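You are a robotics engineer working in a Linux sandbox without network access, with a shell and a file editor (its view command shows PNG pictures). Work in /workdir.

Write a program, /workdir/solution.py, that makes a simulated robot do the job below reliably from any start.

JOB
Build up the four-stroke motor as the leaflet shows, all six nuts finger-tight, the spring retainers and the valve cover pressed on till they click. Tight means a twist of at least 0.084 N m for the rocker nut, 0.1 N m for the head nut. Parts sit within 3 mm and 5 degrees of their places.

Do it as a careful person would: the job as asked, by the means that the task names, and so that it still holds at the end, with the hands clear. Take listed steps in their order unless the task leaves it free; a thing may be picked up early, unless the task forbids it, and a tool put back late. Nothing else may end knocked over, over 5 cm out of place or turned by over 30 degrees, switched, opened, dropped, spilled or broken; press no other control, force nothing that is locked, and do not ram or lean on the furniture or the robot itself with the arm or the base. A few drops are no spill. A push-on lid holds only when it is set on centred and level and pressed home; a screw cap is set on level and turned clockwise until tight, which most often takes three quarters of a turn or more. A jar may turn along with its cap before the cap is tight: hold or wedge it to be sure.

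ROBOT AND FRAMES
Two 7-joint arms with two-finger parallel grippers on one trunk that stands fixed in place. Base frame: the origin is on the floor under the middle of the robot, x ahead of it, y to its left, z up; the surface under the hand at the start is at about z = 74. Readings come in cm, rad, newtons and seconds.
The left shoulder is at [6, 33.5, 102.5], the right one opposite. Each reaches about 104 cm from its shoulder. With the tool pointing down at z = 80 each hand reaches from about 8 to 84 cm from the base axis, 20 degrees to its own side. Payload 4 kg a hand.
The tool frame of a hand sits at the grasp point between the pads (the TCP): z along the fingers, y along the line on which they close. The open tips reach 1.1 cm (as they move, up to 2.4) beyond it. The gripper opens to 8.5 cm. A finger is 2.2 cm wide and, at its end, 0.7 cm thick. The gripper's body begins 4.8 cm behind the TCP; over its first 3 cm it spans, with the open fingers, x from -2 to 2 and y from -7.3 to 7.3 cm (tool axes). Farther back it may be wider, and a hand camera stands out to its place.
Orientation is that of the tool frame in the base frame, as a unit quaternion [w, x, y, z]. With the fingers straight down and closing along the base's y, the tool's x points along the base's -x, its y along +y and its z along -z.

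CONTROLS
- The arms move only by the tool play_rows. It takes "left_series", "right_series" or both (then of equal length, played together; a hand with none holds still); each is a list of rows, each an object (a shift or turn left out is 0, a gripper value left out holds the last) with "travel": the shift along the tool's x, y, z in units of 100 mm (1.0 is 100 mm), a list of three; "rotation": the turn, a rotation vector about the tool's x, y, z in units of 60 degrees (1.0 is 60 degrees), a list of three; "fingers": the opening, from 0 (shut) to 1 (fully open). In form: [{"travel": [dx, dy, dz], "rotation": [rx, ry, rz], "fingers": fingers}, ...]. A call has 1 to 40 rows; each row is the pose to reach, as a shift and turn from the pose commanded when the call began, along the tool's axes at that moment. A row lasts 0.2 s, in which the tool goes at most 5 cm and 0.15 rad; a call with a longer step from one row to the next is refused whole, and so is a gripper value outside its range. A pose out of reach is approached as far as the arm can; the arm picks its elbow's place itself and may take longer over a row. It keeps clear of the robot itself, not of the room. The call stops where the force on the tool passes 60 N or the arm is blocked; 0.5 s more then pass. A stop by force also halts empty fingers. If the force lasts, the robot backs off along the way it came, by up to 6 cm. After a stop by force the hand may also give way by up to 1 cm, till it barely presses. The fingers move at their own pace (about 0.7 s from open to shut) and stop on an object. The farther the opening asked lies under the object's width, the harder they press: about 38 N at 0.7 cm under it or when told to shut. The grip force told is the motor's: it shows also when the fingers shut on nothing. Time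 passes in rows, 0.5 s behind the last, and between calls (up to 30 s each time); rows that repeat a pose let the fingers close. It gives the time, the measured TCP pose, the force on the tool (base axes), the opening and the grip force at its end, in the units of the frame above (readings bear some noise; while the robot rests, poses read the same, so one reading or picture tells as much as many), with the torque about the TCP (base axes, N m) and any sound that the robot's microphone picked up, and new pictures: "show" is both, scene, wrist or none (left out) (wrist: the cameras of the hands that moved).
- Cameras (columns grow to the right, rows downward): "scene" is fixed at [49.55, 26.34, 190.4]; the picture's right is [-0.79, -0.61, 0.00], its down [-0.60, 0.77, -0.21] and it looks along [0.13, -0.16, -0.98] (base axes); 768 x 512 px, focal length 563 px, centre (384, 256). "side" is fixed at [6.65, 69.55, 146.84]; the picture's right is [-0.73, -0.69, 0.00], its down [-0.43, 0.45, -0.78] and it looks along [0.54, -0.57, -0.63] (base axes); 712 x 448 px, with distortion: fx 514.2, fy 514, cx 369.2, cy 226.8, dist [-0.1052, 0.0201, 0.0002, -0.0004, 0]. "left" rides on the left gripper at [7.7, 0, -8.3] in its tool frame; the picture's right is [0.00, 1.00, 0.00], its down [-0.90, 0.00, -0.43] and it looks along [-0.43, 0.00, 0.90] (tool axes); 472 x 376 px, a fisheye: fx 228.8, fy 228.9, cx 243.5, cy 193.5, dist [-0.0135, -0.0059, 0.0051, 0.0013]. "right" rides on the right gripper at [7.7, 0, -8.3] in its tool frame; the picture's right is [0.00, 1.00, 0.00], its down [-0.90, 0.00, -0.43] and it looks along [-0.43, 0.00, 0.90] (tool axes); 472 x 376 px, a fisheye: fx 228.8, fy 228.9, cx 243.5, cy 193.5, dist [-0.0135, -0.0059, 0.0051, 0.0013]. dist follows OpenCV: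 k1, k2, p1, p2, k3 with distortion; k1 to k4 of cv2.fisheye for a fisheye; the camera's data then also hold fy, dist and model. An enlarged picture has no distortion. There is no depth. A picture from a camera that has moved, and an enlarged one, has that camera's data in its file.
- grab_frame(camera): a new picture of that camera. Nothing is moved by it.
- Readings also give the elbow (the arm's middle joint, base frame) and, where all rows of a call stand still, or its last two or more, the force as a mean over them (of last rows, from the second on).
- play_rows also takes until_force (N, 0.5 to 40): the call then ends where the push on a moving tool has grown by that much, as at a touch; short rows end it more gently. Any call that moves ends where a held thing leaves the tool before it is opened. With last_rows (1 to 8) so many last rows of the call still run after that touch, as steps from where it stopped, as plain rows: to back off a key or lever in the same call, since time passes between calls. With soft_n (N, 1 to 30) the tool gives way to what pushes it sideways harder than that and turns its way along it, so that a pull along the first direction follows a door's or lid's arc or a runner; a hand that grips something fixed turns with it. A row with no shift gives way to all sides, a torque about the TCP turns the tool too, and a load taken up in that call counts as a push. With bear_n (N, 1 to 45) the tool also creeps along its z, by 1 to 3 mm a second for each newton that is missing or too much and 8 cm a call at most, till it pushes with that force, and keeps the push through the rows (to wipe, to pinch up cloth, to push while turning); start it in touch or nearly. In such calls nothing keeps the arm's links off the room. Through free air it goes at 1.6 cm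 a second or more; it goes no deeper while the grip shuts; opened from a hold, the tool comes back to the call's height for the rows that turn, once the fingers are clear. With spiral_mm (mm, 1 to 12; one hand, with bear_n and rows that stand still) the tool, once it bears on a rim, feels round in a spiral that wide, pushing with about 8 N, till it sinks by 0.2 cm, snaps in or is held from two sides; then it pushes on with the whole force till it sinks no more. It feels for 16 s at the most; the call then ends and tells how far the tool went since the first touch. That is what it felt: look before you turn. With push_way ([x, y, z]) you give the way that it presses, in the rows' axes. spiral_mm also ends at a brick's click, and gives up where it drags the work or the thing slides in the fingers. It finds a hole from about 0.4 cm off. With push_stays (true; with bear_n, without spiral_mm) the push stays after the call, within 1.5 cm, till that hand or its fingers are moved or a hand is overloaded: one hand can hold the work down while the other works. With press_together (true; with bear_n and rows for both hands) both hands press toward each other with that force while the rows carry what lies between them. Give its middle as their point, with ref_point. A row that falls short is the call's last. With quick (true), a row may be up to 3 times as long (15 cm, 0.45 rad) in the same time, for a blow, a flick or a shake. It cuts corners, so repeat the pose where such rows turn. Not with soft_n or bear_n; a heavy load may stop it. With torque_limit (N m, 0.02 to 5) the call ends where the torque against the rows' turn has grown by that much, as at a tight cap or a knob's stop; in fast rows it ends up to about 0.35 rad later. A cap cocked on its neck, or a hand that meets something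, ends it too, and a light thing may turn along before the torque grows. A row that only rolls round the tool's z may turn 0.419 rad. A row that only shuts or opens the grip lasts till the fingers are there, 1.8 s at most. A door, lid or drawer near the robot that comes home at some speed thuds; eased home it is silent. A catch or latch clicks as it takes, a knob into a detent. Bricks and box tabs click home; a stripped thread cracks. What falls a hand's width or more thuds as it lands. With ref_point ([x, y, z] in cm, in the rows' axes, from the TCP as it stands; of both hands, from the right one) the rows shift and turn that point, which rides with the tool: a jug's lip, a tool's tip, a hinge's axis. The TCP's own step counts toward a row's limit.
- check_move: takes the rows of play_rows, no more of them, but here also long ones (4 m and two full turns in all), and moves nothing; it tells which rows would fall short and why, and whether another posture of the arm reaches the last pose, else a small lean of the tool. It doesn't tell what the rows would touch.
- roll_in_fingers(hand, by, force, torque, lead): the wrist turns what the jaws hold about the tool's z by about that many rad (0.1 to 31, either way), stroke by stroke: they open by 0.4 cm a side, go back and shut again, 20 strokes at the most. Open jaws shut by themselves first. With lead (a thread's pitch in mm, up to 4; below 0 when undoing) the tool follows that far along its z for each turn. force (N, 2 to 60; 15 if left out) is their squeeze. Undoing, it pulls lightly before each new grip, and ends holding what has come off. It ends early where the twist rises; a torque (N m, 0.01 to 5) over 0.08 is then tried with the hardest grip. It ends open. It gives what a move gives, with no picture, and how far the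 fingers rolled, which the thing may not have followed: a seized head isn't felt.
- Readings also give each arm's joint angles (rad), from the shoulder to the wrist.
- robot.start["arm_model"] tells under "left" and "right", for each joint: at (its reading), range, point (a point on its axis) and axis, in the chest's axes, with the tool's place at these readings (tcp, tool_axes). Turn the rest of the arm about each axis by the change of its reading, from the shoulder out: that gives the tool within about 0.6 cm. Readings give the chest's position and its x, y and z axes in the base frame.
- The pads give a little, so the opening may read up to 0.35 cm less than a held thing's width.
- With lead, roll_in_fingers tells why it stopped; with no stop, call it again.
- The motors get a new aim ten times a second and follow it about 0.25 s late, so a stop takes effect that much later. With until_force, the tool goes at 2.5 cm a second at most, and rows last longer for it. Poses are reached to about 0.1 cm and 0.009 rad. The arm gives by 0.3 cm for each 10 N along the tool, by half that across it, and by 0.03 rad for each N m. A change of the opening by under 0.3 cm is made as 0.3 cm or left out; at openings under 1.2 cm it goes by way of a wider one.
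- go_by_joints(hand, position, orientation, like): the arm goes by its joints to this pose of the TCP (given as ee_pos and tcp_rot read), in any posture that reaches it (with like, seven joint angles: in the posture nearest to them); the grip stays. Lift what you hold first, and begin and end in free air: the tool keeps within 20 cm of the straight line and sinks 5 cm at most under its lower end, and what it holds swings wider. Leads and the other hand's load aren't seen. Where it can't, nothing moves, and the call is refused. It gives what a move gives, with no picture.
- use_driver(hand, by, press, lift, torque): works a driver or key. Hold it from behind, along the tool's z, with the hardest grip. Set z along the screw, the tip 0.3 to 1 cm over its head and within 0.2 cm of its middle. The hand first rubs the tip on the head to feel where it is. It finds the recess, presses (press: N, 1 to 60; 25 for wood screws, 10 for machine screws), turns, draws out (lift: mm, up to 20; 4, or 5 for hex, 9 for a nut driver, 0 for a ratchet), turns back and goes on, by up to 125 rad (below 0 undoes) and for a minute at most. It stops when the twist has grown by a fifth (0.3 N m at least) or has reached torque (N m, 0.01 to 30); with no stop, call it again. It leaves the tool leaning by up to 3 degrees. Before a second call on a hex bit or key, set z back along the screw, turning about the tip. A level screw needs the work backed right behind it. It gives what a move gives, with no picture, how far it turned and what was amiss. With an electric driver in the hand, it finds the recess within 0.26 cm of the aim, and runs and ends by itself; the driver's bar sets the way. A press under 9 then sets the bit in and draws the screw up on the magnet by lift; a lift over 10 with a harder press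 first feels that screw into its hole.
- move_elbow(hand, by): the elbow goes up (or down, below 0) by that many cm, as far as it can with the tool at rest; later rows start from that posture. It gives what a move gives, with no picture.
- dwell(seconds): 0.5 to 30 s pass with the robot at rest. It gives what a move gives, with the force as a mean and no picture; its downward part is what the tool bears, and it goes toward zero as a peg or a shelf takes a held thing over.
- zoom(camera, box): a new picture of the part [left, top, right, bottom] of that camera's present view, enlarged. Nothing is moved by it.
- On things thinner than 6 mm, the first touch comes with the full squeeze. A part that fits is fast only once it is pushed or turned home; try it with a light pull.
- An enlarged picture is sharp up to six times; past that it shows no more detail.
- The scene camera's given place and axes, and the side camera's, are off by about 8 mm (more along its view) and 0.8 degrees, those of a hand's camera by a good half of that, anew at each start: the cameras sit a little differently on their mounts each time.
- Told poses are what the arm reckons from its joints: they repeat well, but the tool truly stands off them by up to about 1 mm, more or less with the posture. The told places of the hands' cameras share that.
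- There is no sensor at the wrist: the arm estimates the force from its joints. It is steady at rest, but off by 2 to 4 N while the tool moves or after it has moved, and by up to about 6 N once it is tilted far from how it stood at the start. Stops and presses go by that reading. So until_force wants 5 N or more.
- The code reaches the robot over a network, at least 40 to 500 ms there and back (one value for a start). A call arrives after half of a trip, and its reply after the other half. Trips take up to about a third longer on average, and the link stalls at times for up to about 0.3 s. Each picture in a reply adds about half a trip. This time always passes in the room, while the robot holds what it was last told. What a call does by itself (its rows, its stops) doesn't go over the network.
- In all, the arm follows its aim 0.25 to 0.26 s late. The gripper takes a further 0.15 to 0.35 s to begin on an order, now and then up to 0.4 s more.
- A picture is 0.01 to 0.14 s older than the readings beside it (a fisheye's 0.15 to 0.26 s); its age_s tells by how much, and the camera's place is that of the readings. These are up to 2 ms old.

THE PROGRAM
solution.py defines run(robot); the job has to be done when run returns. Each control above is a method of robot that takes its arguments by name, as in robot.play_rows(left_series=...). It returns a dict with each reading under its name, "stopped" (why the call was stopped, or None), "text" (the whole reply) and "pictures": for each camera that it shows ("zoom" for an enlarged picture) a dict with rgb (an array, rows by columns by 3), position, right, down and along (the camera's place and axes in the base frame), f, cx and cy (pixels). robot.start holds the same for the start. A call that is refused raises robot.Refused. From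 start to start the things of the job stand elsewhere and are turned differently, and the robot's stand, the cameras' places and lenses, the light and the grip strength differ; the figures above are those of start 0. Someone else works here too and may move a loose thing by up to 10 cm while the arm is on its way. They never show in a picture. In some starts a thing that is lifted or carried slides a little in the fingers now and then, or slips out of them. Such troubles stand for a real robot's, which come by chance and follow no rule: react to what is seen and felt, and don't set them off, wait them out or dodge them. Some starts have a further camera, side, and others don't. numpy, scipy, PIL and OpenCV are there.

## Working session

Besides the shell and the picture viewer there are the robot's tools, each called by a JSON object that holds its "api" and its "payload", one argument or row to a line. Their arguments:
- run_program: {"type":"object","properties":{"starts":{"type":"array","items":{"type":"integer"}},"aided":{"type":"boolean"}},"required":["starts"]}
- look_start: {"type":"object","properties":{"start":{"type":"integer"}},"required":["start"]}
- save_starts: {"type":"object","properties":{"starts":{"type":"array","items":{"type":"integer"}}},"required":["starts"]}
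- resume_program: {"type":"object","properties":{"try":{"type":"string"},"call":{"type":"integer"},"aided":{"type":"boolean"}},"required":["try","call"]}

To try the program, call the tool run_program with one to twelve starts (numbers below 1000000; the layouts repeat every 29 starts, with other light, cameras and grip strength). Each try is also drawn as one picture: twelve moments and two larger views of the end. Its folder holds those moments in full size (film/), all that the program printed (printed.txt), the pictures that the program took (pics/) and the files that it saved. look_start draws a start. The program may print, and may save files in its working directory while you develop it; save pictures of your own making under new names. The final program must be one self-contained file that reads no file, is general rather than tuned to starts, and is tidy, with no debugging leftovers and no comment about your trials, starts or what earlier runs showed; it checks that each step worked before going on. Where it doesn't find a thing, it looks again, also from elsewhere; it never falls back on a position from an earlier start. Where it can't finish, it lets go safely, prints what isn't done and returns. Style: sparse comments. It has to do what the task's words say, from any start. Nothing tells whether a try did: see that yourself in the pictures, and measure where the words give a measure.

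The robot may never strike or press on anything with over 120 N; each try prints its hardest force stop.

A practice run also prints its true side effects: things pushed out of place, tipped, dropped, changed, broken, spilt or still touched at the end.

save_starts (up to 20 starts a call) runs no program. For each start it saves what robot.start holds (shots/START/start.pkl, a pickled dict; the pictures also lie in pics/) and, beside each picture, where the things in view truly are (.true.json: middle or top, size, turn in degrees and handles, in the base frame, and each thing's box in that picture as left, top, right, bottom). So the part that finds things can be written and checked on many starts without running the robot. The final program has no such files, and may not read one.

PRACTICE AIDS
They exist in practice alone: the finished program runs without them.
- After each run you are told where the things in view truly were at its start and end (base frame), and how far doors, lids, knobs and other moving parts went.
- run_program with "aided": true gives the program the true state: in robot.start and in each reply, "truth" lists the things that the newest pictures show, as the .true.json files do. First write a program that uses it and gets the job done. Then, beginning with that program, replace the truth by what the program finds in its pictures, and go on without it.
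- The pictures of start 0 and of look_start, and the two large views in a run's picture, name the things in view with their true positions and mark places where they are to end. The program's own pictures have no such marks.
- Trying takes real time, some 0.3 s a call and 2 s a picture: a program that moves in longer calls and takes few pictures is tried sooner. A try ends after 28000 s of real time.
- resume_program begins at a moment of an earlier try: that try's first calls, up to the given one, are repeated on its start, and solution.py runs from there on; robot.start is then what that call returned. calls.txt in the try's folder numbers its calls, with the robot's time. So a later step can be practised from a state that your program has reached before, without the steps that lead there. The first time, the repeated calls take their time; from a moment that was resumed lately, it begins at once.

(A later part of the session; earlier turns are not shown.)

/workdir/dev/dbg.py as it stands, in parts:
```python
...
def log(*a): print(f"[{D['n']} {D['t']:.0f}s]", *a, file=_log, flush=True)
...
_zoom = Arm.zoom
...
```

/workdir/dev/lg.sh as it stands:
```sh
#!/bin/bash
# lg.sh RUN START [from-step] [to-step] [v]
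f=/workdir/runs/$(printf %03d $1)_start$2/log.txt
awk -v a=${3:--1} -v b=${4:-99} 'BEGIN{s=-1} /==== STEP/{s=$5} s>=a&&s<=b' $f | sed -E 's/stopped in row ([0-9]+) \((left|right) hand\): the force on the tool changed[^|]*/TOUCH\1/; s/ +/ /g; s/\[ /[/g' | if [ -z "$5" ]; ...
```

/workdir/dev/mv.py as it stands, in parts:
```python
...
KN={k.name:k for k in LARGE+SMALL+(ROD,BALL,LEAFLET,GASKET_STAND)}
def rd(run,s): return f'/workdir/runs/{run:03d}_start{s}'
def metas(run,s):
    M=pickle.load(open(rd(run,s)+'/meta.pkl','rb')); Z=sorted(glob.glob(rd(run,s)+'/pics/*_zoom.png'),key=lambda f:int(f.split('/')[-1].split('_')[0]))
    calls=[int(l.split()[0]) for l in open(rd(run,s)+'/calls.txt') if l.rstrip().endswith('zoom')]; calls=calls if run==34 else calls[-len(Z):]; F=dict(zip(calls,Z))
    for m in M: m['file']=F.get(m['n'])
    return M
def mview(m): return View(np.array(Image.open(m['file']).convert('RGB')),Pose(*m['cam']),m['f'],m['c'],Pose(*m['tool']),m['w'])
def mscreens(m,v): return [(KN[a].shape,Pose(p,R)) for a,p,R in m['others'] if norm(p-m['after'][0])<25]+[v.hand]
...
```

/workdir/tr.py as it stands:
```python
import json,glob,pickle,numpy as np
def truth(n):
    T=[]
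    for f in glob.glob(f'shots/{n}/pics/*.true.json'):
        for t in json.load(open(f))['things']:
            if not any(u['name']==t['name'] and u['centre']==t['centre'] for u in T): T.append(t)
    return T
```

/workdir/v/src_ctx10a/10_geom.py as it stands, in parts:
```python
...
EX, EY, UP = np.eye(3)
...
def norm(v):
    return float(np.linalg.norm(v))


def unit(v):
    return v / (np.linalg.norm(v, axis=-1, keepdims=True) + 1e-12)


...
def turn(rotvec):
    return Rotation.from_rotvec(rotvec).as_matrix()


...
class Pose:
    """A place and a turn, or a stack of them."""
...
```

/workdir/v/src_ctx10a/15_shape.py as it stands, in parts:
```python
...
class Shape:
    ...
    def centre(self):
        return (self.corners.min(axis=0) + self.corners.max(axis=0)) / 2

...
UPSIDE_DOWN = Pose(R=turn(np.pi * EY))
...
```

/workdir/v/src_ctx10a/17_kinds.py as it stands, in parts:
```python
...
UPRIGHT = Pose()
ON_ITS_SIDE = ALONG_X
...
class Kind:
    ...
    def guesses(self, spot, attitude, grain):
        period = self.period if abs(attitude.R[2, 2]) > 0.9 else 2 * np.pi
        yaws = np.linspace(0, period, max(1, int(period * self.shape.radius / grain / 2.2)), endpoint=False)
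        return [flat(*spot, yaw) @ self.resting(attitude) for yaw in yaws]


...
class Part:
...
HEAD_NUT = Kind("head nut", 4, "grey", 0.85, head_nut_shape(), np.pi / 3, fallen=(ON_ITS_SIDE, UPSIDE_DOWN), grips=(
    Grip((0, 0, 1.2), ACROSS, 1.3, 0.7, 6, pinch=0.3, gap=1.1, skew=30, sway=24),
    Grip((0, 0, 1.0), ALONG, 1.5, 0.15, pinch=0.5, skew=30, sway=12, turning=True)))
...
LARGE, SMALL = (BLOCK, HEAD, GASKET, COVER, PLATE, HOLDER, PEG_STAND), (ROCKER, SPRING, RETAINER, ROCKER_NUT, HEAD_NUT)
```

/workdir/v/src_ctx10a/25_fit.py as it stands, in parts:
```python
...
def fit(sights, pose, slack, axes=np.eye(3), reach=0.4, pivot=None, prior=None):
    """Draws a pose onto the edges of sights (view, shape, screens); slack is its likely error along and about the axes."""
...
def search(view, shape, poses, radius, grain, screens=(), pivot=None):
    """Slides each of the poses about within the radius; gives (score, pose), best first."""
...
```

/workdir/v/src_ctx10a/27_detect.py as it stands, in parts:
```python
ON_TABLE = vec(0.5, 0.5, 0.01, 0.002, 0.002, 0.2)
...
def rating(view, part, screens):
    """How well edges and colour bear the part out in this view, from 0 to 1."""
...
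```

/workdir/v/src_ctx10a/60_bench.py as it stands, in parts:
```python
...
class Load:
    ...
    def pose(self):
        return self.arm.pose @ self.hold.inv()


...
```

```bash
cd /workdir && for s in 86 60; do dev/lg.sh 34 $s 17 17 v | head -34 | tail -24 | cut -c1-200; echo; done
```

```text
[968 2284s] . l 4 [72.26 36.9 84.55] e [-0.01 -0.02 -0.06] F [-1.7 1.6 0.4] M0.28 w 3.81 0.0 q [-0. 1. -0.1 0.8 0.2 1.3 -1.6] 
[969 2286s] . l 6 {'until_force': 8} [72.29 36.9 82.84] e [0.02 -0.02 -0.02] F [-2.1 2.2 0.4] M0.20 w 3.81 0.0 q [-0. 1. -0.1 0.9 0.2 1.2 -1.6] 
[970 2288s] . l 1 g1.6 [72.29 36.9 82.86] e [0.02 -0.02 -0. ] F [-2.1 2.2 0.6] M0.21 w 2.41 33.0 q [-0. 1. -0.1 0.9 0.2 1.2 -1.6] 
[971 2290s] . l 4 [72.26 36.93 84.37] e [-0.01 0.01 0.01] F [-2. 1.6 -0.1] M0.05 w 2.41 33.7 q [-0. 1. -0.1 0.9 0.2 1.3 -1.6] 
[972 2294s] . l 19 [67.24 1.94 102.15] e [-0.2 0.05 0.09] F [-2.1 1.3 -1. ] M0.26 w 2.41 33.1 q [0.4 1. -0.3 0.4 0.3 1.7 -0.5] 
[973 2296s] . dwell [67.26 1.98 102.15] e [-0.18 0.09 0.09] 
[974 2296s] gauge cover q 0.77 d(base) [-0.07 0.04 -0.1 ] d(tool) [-0.08 -0.04 0.09] r(tool) [0.4 -0.1 0. ] at [66.84 1.99 93.19] TRUE rocker nut [0.17 -1.98 -5.84] y161.0 t0 [90.0, 91.9]
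[975 2298s] . l 5 [67.58 1.87 101.5 ] e [0.07 -0.04 -0.01] F [-1.1 1.6 -0.6] M0.26 w 2.41 32.7 q [0.4 1. -0.3 0.4 0.3 1.7 -0.5] 
[976 2300s] . l 5 [67.47 1.9 101.22] e [0.04 -0.06 0.01] F [0.7 2. -0.7] M0.25 w 2.41 33.9 q [0.4 1. -0.3 0.4 0.3 1.7 -0.5] 
[977 2302s] . l 8 {'until_force': 6} [67.44 1.9 100.37] e [0.01 -0.06 0.01] F [-1.1 1.9 -1. ] M0.28 w 2.41 33.2 q [0.4 1. -0.3 0.4 0.3 1.6 -0.5] 
[978 2306s] . l 14 {'until_force': 6} [67.46 1.94 96.19] e [0.03 -0.02 -0.06] F [-2.2 1.2 -0.5] M0.10 w 2.41 33.1 q [0.4 1. -0.3 0.6 0.3 1.5 -0.6] 
[979 2307s] . l 6 {'until_force': 6} [67.44 1.9 95.72] e [0.01 -0.06 0.16] F [-1.2 0.5 1.4] M0.32 w 2.41 33.0 q [0.4 1. -0.3 0.6 0.3 1.5 -0.6] 
[980 2307s] bottom cover q 0.79 d(base) [0.01 0.02 -0.04] d(tool) [0. -0.02 0.04] r(tool) [0.2 -0.1 -0. ] at [66.97 1.88 86.73] TRUE rocker arm [0.01 -1.88 -0.08] y-90.0 t0 [89.7, 91.0]
[980 2307s] seat err [-0.09 -0.01 0.03]
[981 2310s] . l 1 g3.0 [67.42 1.9 95.51] e [-0.01 -0.06 -0.05] F [-2. -0.2 -0.1] M0.29 w 3.05 0.1 q [0.4 1. -0.3 0.6 0.3 1.5 -0.6] 
[982 2312s] . l 6 [67.44 1.93 98.01] e [0.01 -0.04 -0.05] F [-2.6 0.5 1. ] M0.18 w 3.05 0.0 q [0.4 1. -0.3 0.5 0.3 1.6 -0.5] 
[983 2313s] . dwell [67.44 1.94 98.01] e [0.01 -0.03 -0.05] 
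[984 2314s] . l 1 g3.2 [67.44 1.94 98.01] e [0.01 -0.03 -0.05] F [-2.7 0.4 0.9] M0.19 w 3.05 0.1 q [0.4 1. -0.3 0.5 0.3 1.6 -0.5] 
[985 2316s] . l 6 [67.45 1.89 95.55] e [-0.01 -0.02 -0.06] F [-1.3 -0.6 0.2] M0.35 w 3.05 0.1 q [0.4 1. -0.3 0.6 0.3 1.5 -0.6] 
[986 2319s] . l 12 {'bear_n': 25} [67.44 1.95 95.4 ] e [-0.02 0.04 -0.21] F [-6.7 3.8 25.1] M0.15 w 3.28 7.0 q [0.4 1. -0.3 0.6 0.3 1.4 -0.6] 
[987 2323s] . l 12 {'bear_n': 32} [67.73 1.61 95.25] e [0.29 -0.34 -0.15] F [-2.8 1.2 30.8] M0.40 w 3.39 11.1 q [0.4 1. -0.3 0.7 0.3 1.4 -0.6] 
[988 2326s] . l 12 {'bear_n': 39} [67.74 1.58 95.25] e [0.01 -0.03 0. ] F [-4.7 1.8 38.1] M0.22 w 3.33 14.9 q [0.4 1. -0.3 0.7 0.3 1.4 -0.6] 
[989 2328s] . l 4 [67.53 1.9 95.43] e [-0.21 0.32 -2.82] F [-2. 0.3 1.5] M0.17 w 3.19 0.1 q [0.4 1. -0.3 0.6 0.3 1.5 -0.6] stopped in row 4 (left hand): the held thing left the tool; RESYNC
[990 2330s] . l 4 [67.73 1.58 98.13] e [-0.01 0. -0.12] F [-2.6 1.5 -0.2] M0.31 w 3.19 0.1 q [0.4 1. -0.3 0.6 0.3 1.5 -0.6] 

[880 2039s] . l 1 g1.6 [77.27 49.03 82.81] e [0.02 -0.01 -0.08] F [0.2 -0.6 1.3] M0.05 w 2.41 29.4 q [-0.2 1.2 0.1 0.5 0. 1.3 -0.7] 
[881 2040s] . l 4 [77.19 49.03 84.41] e [-0.06 -0.01 0.02] F [-1. -0.7 -1.6] M-0.17 w 2.41 29.5 q [-0.2 1.2 0.1 0.5 0. 1.4 -0.7] 
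[882 2045s] . l 19 [67.43 1.99 101.95] e [0.15 -0.08 -0.06] F [-1.4 -1.2 -2. ] M0.00 w 2.41 29.3 q [0.5 1. -0. 0.4 0.1 1.7 -0.5] 
[883 2046s] . dwell [67.44 2.02 101.99] e [0.16 -0.05 -0.02] 
[884 2046s] gauge cover q 0.81 d(base) [0.01 -0.01 -0.08] d(tool) [0. 0.01 0.08] r(tool) [0. 0.2 0.1] at [67.38 2.03 93.1 ] TRUE rocker nut [-0.38 1.98 -5.75] y-133.0 t0 [90.0, 91.9]
[885 2048s] . l 5 [67.3 2.1 101.42] e [0. 0.02 -0.02] F [-0.9 -1.3 -0.5] M0.06 w 2.41 29.1 q [0.5 0.9 -0. 0.5 0.1 1.6 -0.5] 
[886 2050s] . l 5 [67.26 2.1 101.13] e [-0.04 0.04 -0.01] F [-0.7 -1.6 -1. ] M0.10 w 2.41 29.6 q [0.5 0.9 -0. 0.5 0.1 1.6 -0.5] 
[887 2052s] . l 8 {'until_force': 6} [67.3 2.11 100.29] e [0. 0.05 -0. ] F [-1.9 -1.5 -0.7] M0.23 w 2.41 29.3 q [0.5 0.9 -0. 0.5 0.1 1.6 -0.5] 
[888 2056s] . l 14 {'until_force': 6} [67.25 2.09 96.14] e [-0.05 0.03 -0.06] F [-0.6 -1. 0.5] M0.15 w 2.41 29.9 q [0.5 0.9 -0.1 0.7 0.1 1.4 -0.5] 
[889 2057s] . l 6 {'until_force': 6} [67.26 2.09 95.67] e [-0.04 0.03 0.17] F [-0.2 -1.1 2.9] M0.13 w 2.41 29.6 q [0.5 0.9 -0.1 0.7 0.1 1.4 -0.5] 
[890 2057s] bottom cover q 0.82 d(base) [-0.06 0.01 -0.05] d(tool) [-0.06 -0.01 0.04] r(tool) [0.1 -0.2 0. ] at [67.14 2.09 86.73] TRUE rocker arm [-0.05 1.82 -0.08] y-89.0 t0 [89.7, 91.0]
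[890 2057s] seat err [-0.08 0.02 0.03]
[891 2059s] . l 1 g3.0 [67.25 2.08 95.49] e [-0.05 0.02 -0.01] F [-0.2 -0.2 0.6] M0.01 w 3.05 0.1 q [0.5 0.9 -0.1 0.7 0.1 1.4 -0.5] 
[892 2061s] . l 6 [67.26 2.11 98.04] e [-0.04 0.05 0.04] F [-0.1 -1.2 -1.9] M-0.11 w 3.05 0.1 q [0.5 0.9 -0.1 0.6 0.1 1.5 -0.5] 
[893 2062s] . dwell [67.26 2.12 98.03] e [-0.04 0.06 0.03] 
[894 2063s] . l 1 g3.2 [67.26 2.12 98.03] e [-0.04 0.06 0.03] F [0.1 -1.1 -1.8] M-0.11 w 3.05 0.1 q [0.5 0.9 -0.1 0.6 0.1 1.5 -0.5] 
[895 2065s] . l 6 [67.58 2.13 95.65] e [0.01 0.06 0.03] F [-0.9 -1.1 0.7] M0.19 w 3.05 0.1 q [0.5 0.9 -0.1 0.7 0.1 1.4 -0.5] 
[896 2068s] . l 12 {'bear_n': 25} [67.59 2.04 94.9 ] e [0.02 -0.03 -0.72] F [-5.8 1.1 24.7] M0.17 w 3.16 3.6 q [0.5 0.9 -0.1 0.7 0.1 1.4 -0.5] heard: snap
[897 2069s] . l 4 [67.58 2.11 95.66] e [-0.01 0.07 -2.24] F [-1.1 -1.5 -1.5] M0.06 w 3.05 0.1 q [0.5 0.9 -0.1 0.7 0.1 1.4 -0.5] 
[898 2071s] . l 4 [67.6 1.98 97.88] e [0.01 -0.06 -0.02] F [-1.4 -1.1 0. ] M0.04 w 3.05 0.0 q [0.5 0.9 -0.1 0.6 0.1 1.5 -0.5] 
[899 2072s] . dwell [67.61 1.98 97.89] e [0.02 -0.06 -0.01] 
[899 2072s] PRESSED True
[900 2072s] check cover q 0.79 d(base) [-0.15 -0.02 -0.1 ] d(tool) [-0.17 0.02 0.08] r(tool) [-0. 0.4 0.6] at [67.07 2.05 86.3 ] TRUE guide plate [1.26 0.06 -1.35] y-91.0 t0 [87.8, 89.5]
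[900 2072s] WITHDRAW 
```

```bash
cd /workdir && cat > dev/att.py <<'EOF'
from lay import *
import re
TILTED=Pose(R=turn(1.708*EY))
def match(view,part,screens,guesses,radius):
    shape=part.kind.shape
    ranked=search(view,shape,guesses,radius,np.clip(0.02*shape.radius,0.04,0.1),screens)
    seen=[Part(part.kind,fit([(view,shape,screens)],pose,ON_TABLE,reach=0.2)) for _,pose in ranked[:3]]
    return max((rating(view,one,screens) for one in seen),default=0)
for s in eval(sys.argv[1]):
    L={int(l[1:].split()[0]):l for l in open(rd(34,s)+'/log.txt',errors='ignore') if '] locate' in l}; cnt={}
    for m in metas(34,s):
        k=KN[m['kind']]
        if m['tag']!='locate' or k not in SMALL or not m['file'] or not os.path.exists(m['file']) or m['n'] not in L: continue
        t=re.search(r'TRUE (.*?) \[(.*?)\] y\S+ t(\S+)',L[m['n']]); d=np.array(t[2].split(),float); tilt=float(t[3] if t[3]!='None' else -1)
        key=(k.name,round(tilt/90)); cnt[key]=cnt.get(key,0)+1
        if cnt[key]>2: continue
        v=mview(m); part=Part(k,Pose(*m['after'])); sc=mscreens(m,v); t0=time.time()
        q=[match(v,part,sc,k.guesses((*part.centre[:2],part.ground),a,0.07),0.6) for a in (UPRIGHT,TILTED if k is HEAD_NUT else ON_ITS_SIDE,UPSIDE_DOWN)]
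        el=np.degrees(np.arcsin(unit(v.pose.p-part.centre)[2]))
        print(k.name.replace(' ','_'),'true',round(tilt) if norm(d)<1 and k.name.split()[-1] in t[1] else '??',s,m['n'],'el%.0f'%el,*np.round(q,2),'%.1fs'%(time.time()-t0),flush=True)
EOF
(python dev/att.py "[59,60,61,62,64,72]" > v/l1.txt & python dev/att.py "[73,74,79,84,85,86]" > v/l2.txt; wait) 2>&1 | tail -3; cat v/l1.txt v/l2.txt | sort | awk '{k=$1" "$3; if(k!=p) printf "\n%s: ",k; p=k; printf "[%s:%s %s %s %s %s] ",$4,$5,$6,$7,$8,$9}' | sed 's/ 0\./ ./g'
```

```text
    t=re.search(r'TRUE (.*?) \[(.*?)\] y\S+ t(\S+)',L[m['n']]); d=np.array(t[2].split(),float); tilt=float(t[3] if t[3]!='None' else -1)
                                                                           ~^^^
TypeError: 'NoneType' object is not subscriptable

head_nut 0: [59:242 el56 .72 .31 .35] [60:183 el58 .69 .37 .36] [60:245 el61 .72 .4 .35] [61:193 el54 .7 .37 .36] [61:231 el60 .74 .35 .35] [62:198 el58 .67 .28 .3] [62:271 el58 .72 .32 .28] [64:180 el65 .73 .37 .34] [64:221 el59 .73 .34 .32] [73:248 el59 .65 .3 .27] [74:251 el58 .51 .3 .23] [74:323 el63 .76 .39 .34] [79:215 el62 .66 .3 .25] [79:289 el60 .71 .37 .28] [84:238 el59 .67 .35 .28] [84:302 el63 .59 .29 .23] [85:186 el59 .69 .32 .33] [85:242 el58 .72 .35 .3] 
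head_nut 180: [85:389 el65 .27 .24 .72] 
head_nut ??: [59:439 el59 .01 .01 .01] [73:217 el59 .01 .01 .02] [84:158 el62 .01 .01 .01] 
retainer 0: [59:165 el54 .81 .48 .74] [59:183 el63 .85 .36 .81] [60:552 el60 .83 .38 .72] [60:581 el70 .78 .26 .76] [61:178 el63 .76 .35 .72] [61:663 el58 .82 .41 .69] [62:709 el59 .73 .37 .65] [62:735 el59 .81 .36 .71] [64:162 el40 .74 .42 .68] [64:586 el58 .84 .41 .76] [73:773 el59 .74 .33 .68] [73:800 el60 .77 .38 .71] [74:178 el58 .81 .39 .72] [74:195 el63 .74 .34 .67] [79:688 el61 .83 .37 .74] [79:729 el62 .83 .38 .72] [84:185 el57 .81 .39 .72] [84:621 el60 .77 .36 .69] 
rocker 0: [59:874 el79 .88 .58 .85] [59:889 el59 .68 .37 .42] [60:625 el61 .88 .47 .81] [60:647 el69 .88 .49 .78] [61:731 el66 .79 .43 .78] [61:753 el68 .87 .56 .75] [62:762 el48 .74 .54 .43] [62:781 el58 .81 .41 .74] [64:640 el60 .83 .43 .79] [64:660 el46 .85 .6 .48] [73:843 el60 .81 .44 .79] [73:864 el60 .82 .4 .83] [74:820 el71 .86 .5 .79] [74:842 el69 .91 .58 .82] [79:755 el60 .83 .46 .79] [84:673 el53 .85 .49 .79] [84:695 el44 .72 .46 .4] 
rocker 180: [64:703 el50 .38 .48 .68] [64:739 el60 .53 .37 .66] 
rocker ??: [74:1461 el42 .21 .21 .19] [74:2163 el45 .25 .26 .21] 
rocker_nut 0: [60:704 el60 .8 .37 .34] [61:790 el58 .78 .37 .38] [62:967 el60 .72 .28 .29] [84:829 el59 .77 .27 .3] 
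rocker_nut 90: [60:669 el48 .25 .82 .23] [60:686 el72 .26 .7 .32] [61:773 el75 .27 .68 .25] [62:823 el58 .26 .79 .28] [62:839 el15 .22 .77 .26] [73:1002 el84 .31 .82 .3] [73:173 el35 .25 .78 .3] [74:212 el56 .19 .79 .16] [84:200 el59 .18 .78 .26] 
rocker_nut ??: [60:771 el69 .23 .72 .2] [61:865 el53 .26 .72 .27] [62:928 el51 .2 .76 .24] [73:178 el58 .35 .73 .33] [73:886 el16 .19 .66 .26] [84:734 el16 .17 .86 .22] 
spring 0: [59:786 el60 .87 .5 .87] [59:807 el47 .89 .56 .89] [60:508 el71 .84 .45 .84] [60:529 el61 .88 .49 .87] [61:621 el56 .87 .54 .86] [61:642 el57 .87 .52 .87] [62:160 el61 .9 .54 .89] [62:667 el57 .89 .55 .88] [64:541 el60 .86 .5 .85] [64:563 el54 .87 .55 .87] [73:711 el52 .78 .54 .79] [73:734 el61 .89 .49 .89] [74:163 el65 .92 .5 .92] [74:722 el57 .91 .57 .91] [79:646 el54 .85 .49 .85] [79:667 el71 .91 .45 .91] [84:579 el58 .91 .52 .91] [84:600 el58 .88 .52 .88] 
```

```bash
cd /workdir && sed -i "s/; d=np.array(t\[2\]/ or (0,'','9 9 9','None'); d=np.array(t[2]/; s/if cnt\[key\]>2/if cnt[key]>3 or (round(tilt\/90)==0 and k is not RETAINER) or k is ROCKER_NUT/" dev/att.py && (python dev/att.py "[85,72]" & python dev/att.py "[79,86]"; wait) | sort; grep -a -h 'locate retainer' runs/034_start{85,72,79}/log.txt | grep -v ' t0 ' | cut -c1-30,120-220 | head; python -c "
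from PIL import Image; import glob
for f in sorted(glob.glob('runs/034_start60/pics/*_zoom.png'))[-3:]: print(Image.open(f).size)"
```

```text
head_nut true 180 85 389 el65 0.27 0.24 0.72 1.0s
retainer true 0 79 688 el61 0.83 0.37 0.74 0.5s
retainer true 0 79 729 el62 0.83 0.38 0.72 0.6s
retainer true 0 86 677 el59 0.8 0.35 0.73 0.4s
retainer true 0 86 706 el47 0.81 0.43 0.73 0.3s
retainer true 0 86 721 el60 0.83 0.4 0.73 0.2s
retainer true ?? 79 993 el56 0.2 0.24 0.22 0.4s
retainer true ?? 85 477 el45 0.78 0.43 0.72 0.5s
retainer true ?? 85 919 el63 0.78 0.34 0.72 0.4s
[477 889s] locate retainer q 066  1.93 74.  ] 
[919 1403s] locate retainer q 3 -32.15  74.  ] 
[13455 15218s] locate retainer[45.38 10.58 74.  ] TRUE spring retainer [ 0.32 -0.48  0.62] y-62.0 t60 [73.7, 76.4]
[13458 15221s] locate retainer[45.43 10.52 74.  ] TRUE spring retainer [ 0.27 -0.42  0.63] y-62.0 t60 [73.7, 76.4]
[13491 15264s] locate retainerat [45.55 10.32 74.75] TRUE spring retainer [ 0.15 -0.22  0.63] y-62.0 t60 [73.7, 76.4]
[14039 15878s] locate retainer
[14438 16305s] locate retainer
[14857 16727s] locate retainer
[15254 17127s] locate retainer
[15650 17533s] locate retainer
(472, 472)
(472, 472)
(472, 472)Traceback (most recent call last):
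  File "/workdir/dev/att.py", line 11, in <module>
    for m in metas(34,s):
             ~~~~~^^^^^^
  File "/workdir/dev/mv.py", line 8, in metas
    calls=[int(l.split()[0]) for l in open(rd(run,s)+'/calls.txt') if l.rstrip().endswith('zoom')]; calls=calls if run==34 else calls[-len(Z):]; F=dict(zip(calls,Z))
                                      ~~~~^^^^^^^^^^^^^^^^^^^^^^^^
FileNotFoundError: [Errno 2] No such file or directory: '/workdir/runs/034_start72/calls.txt'
```

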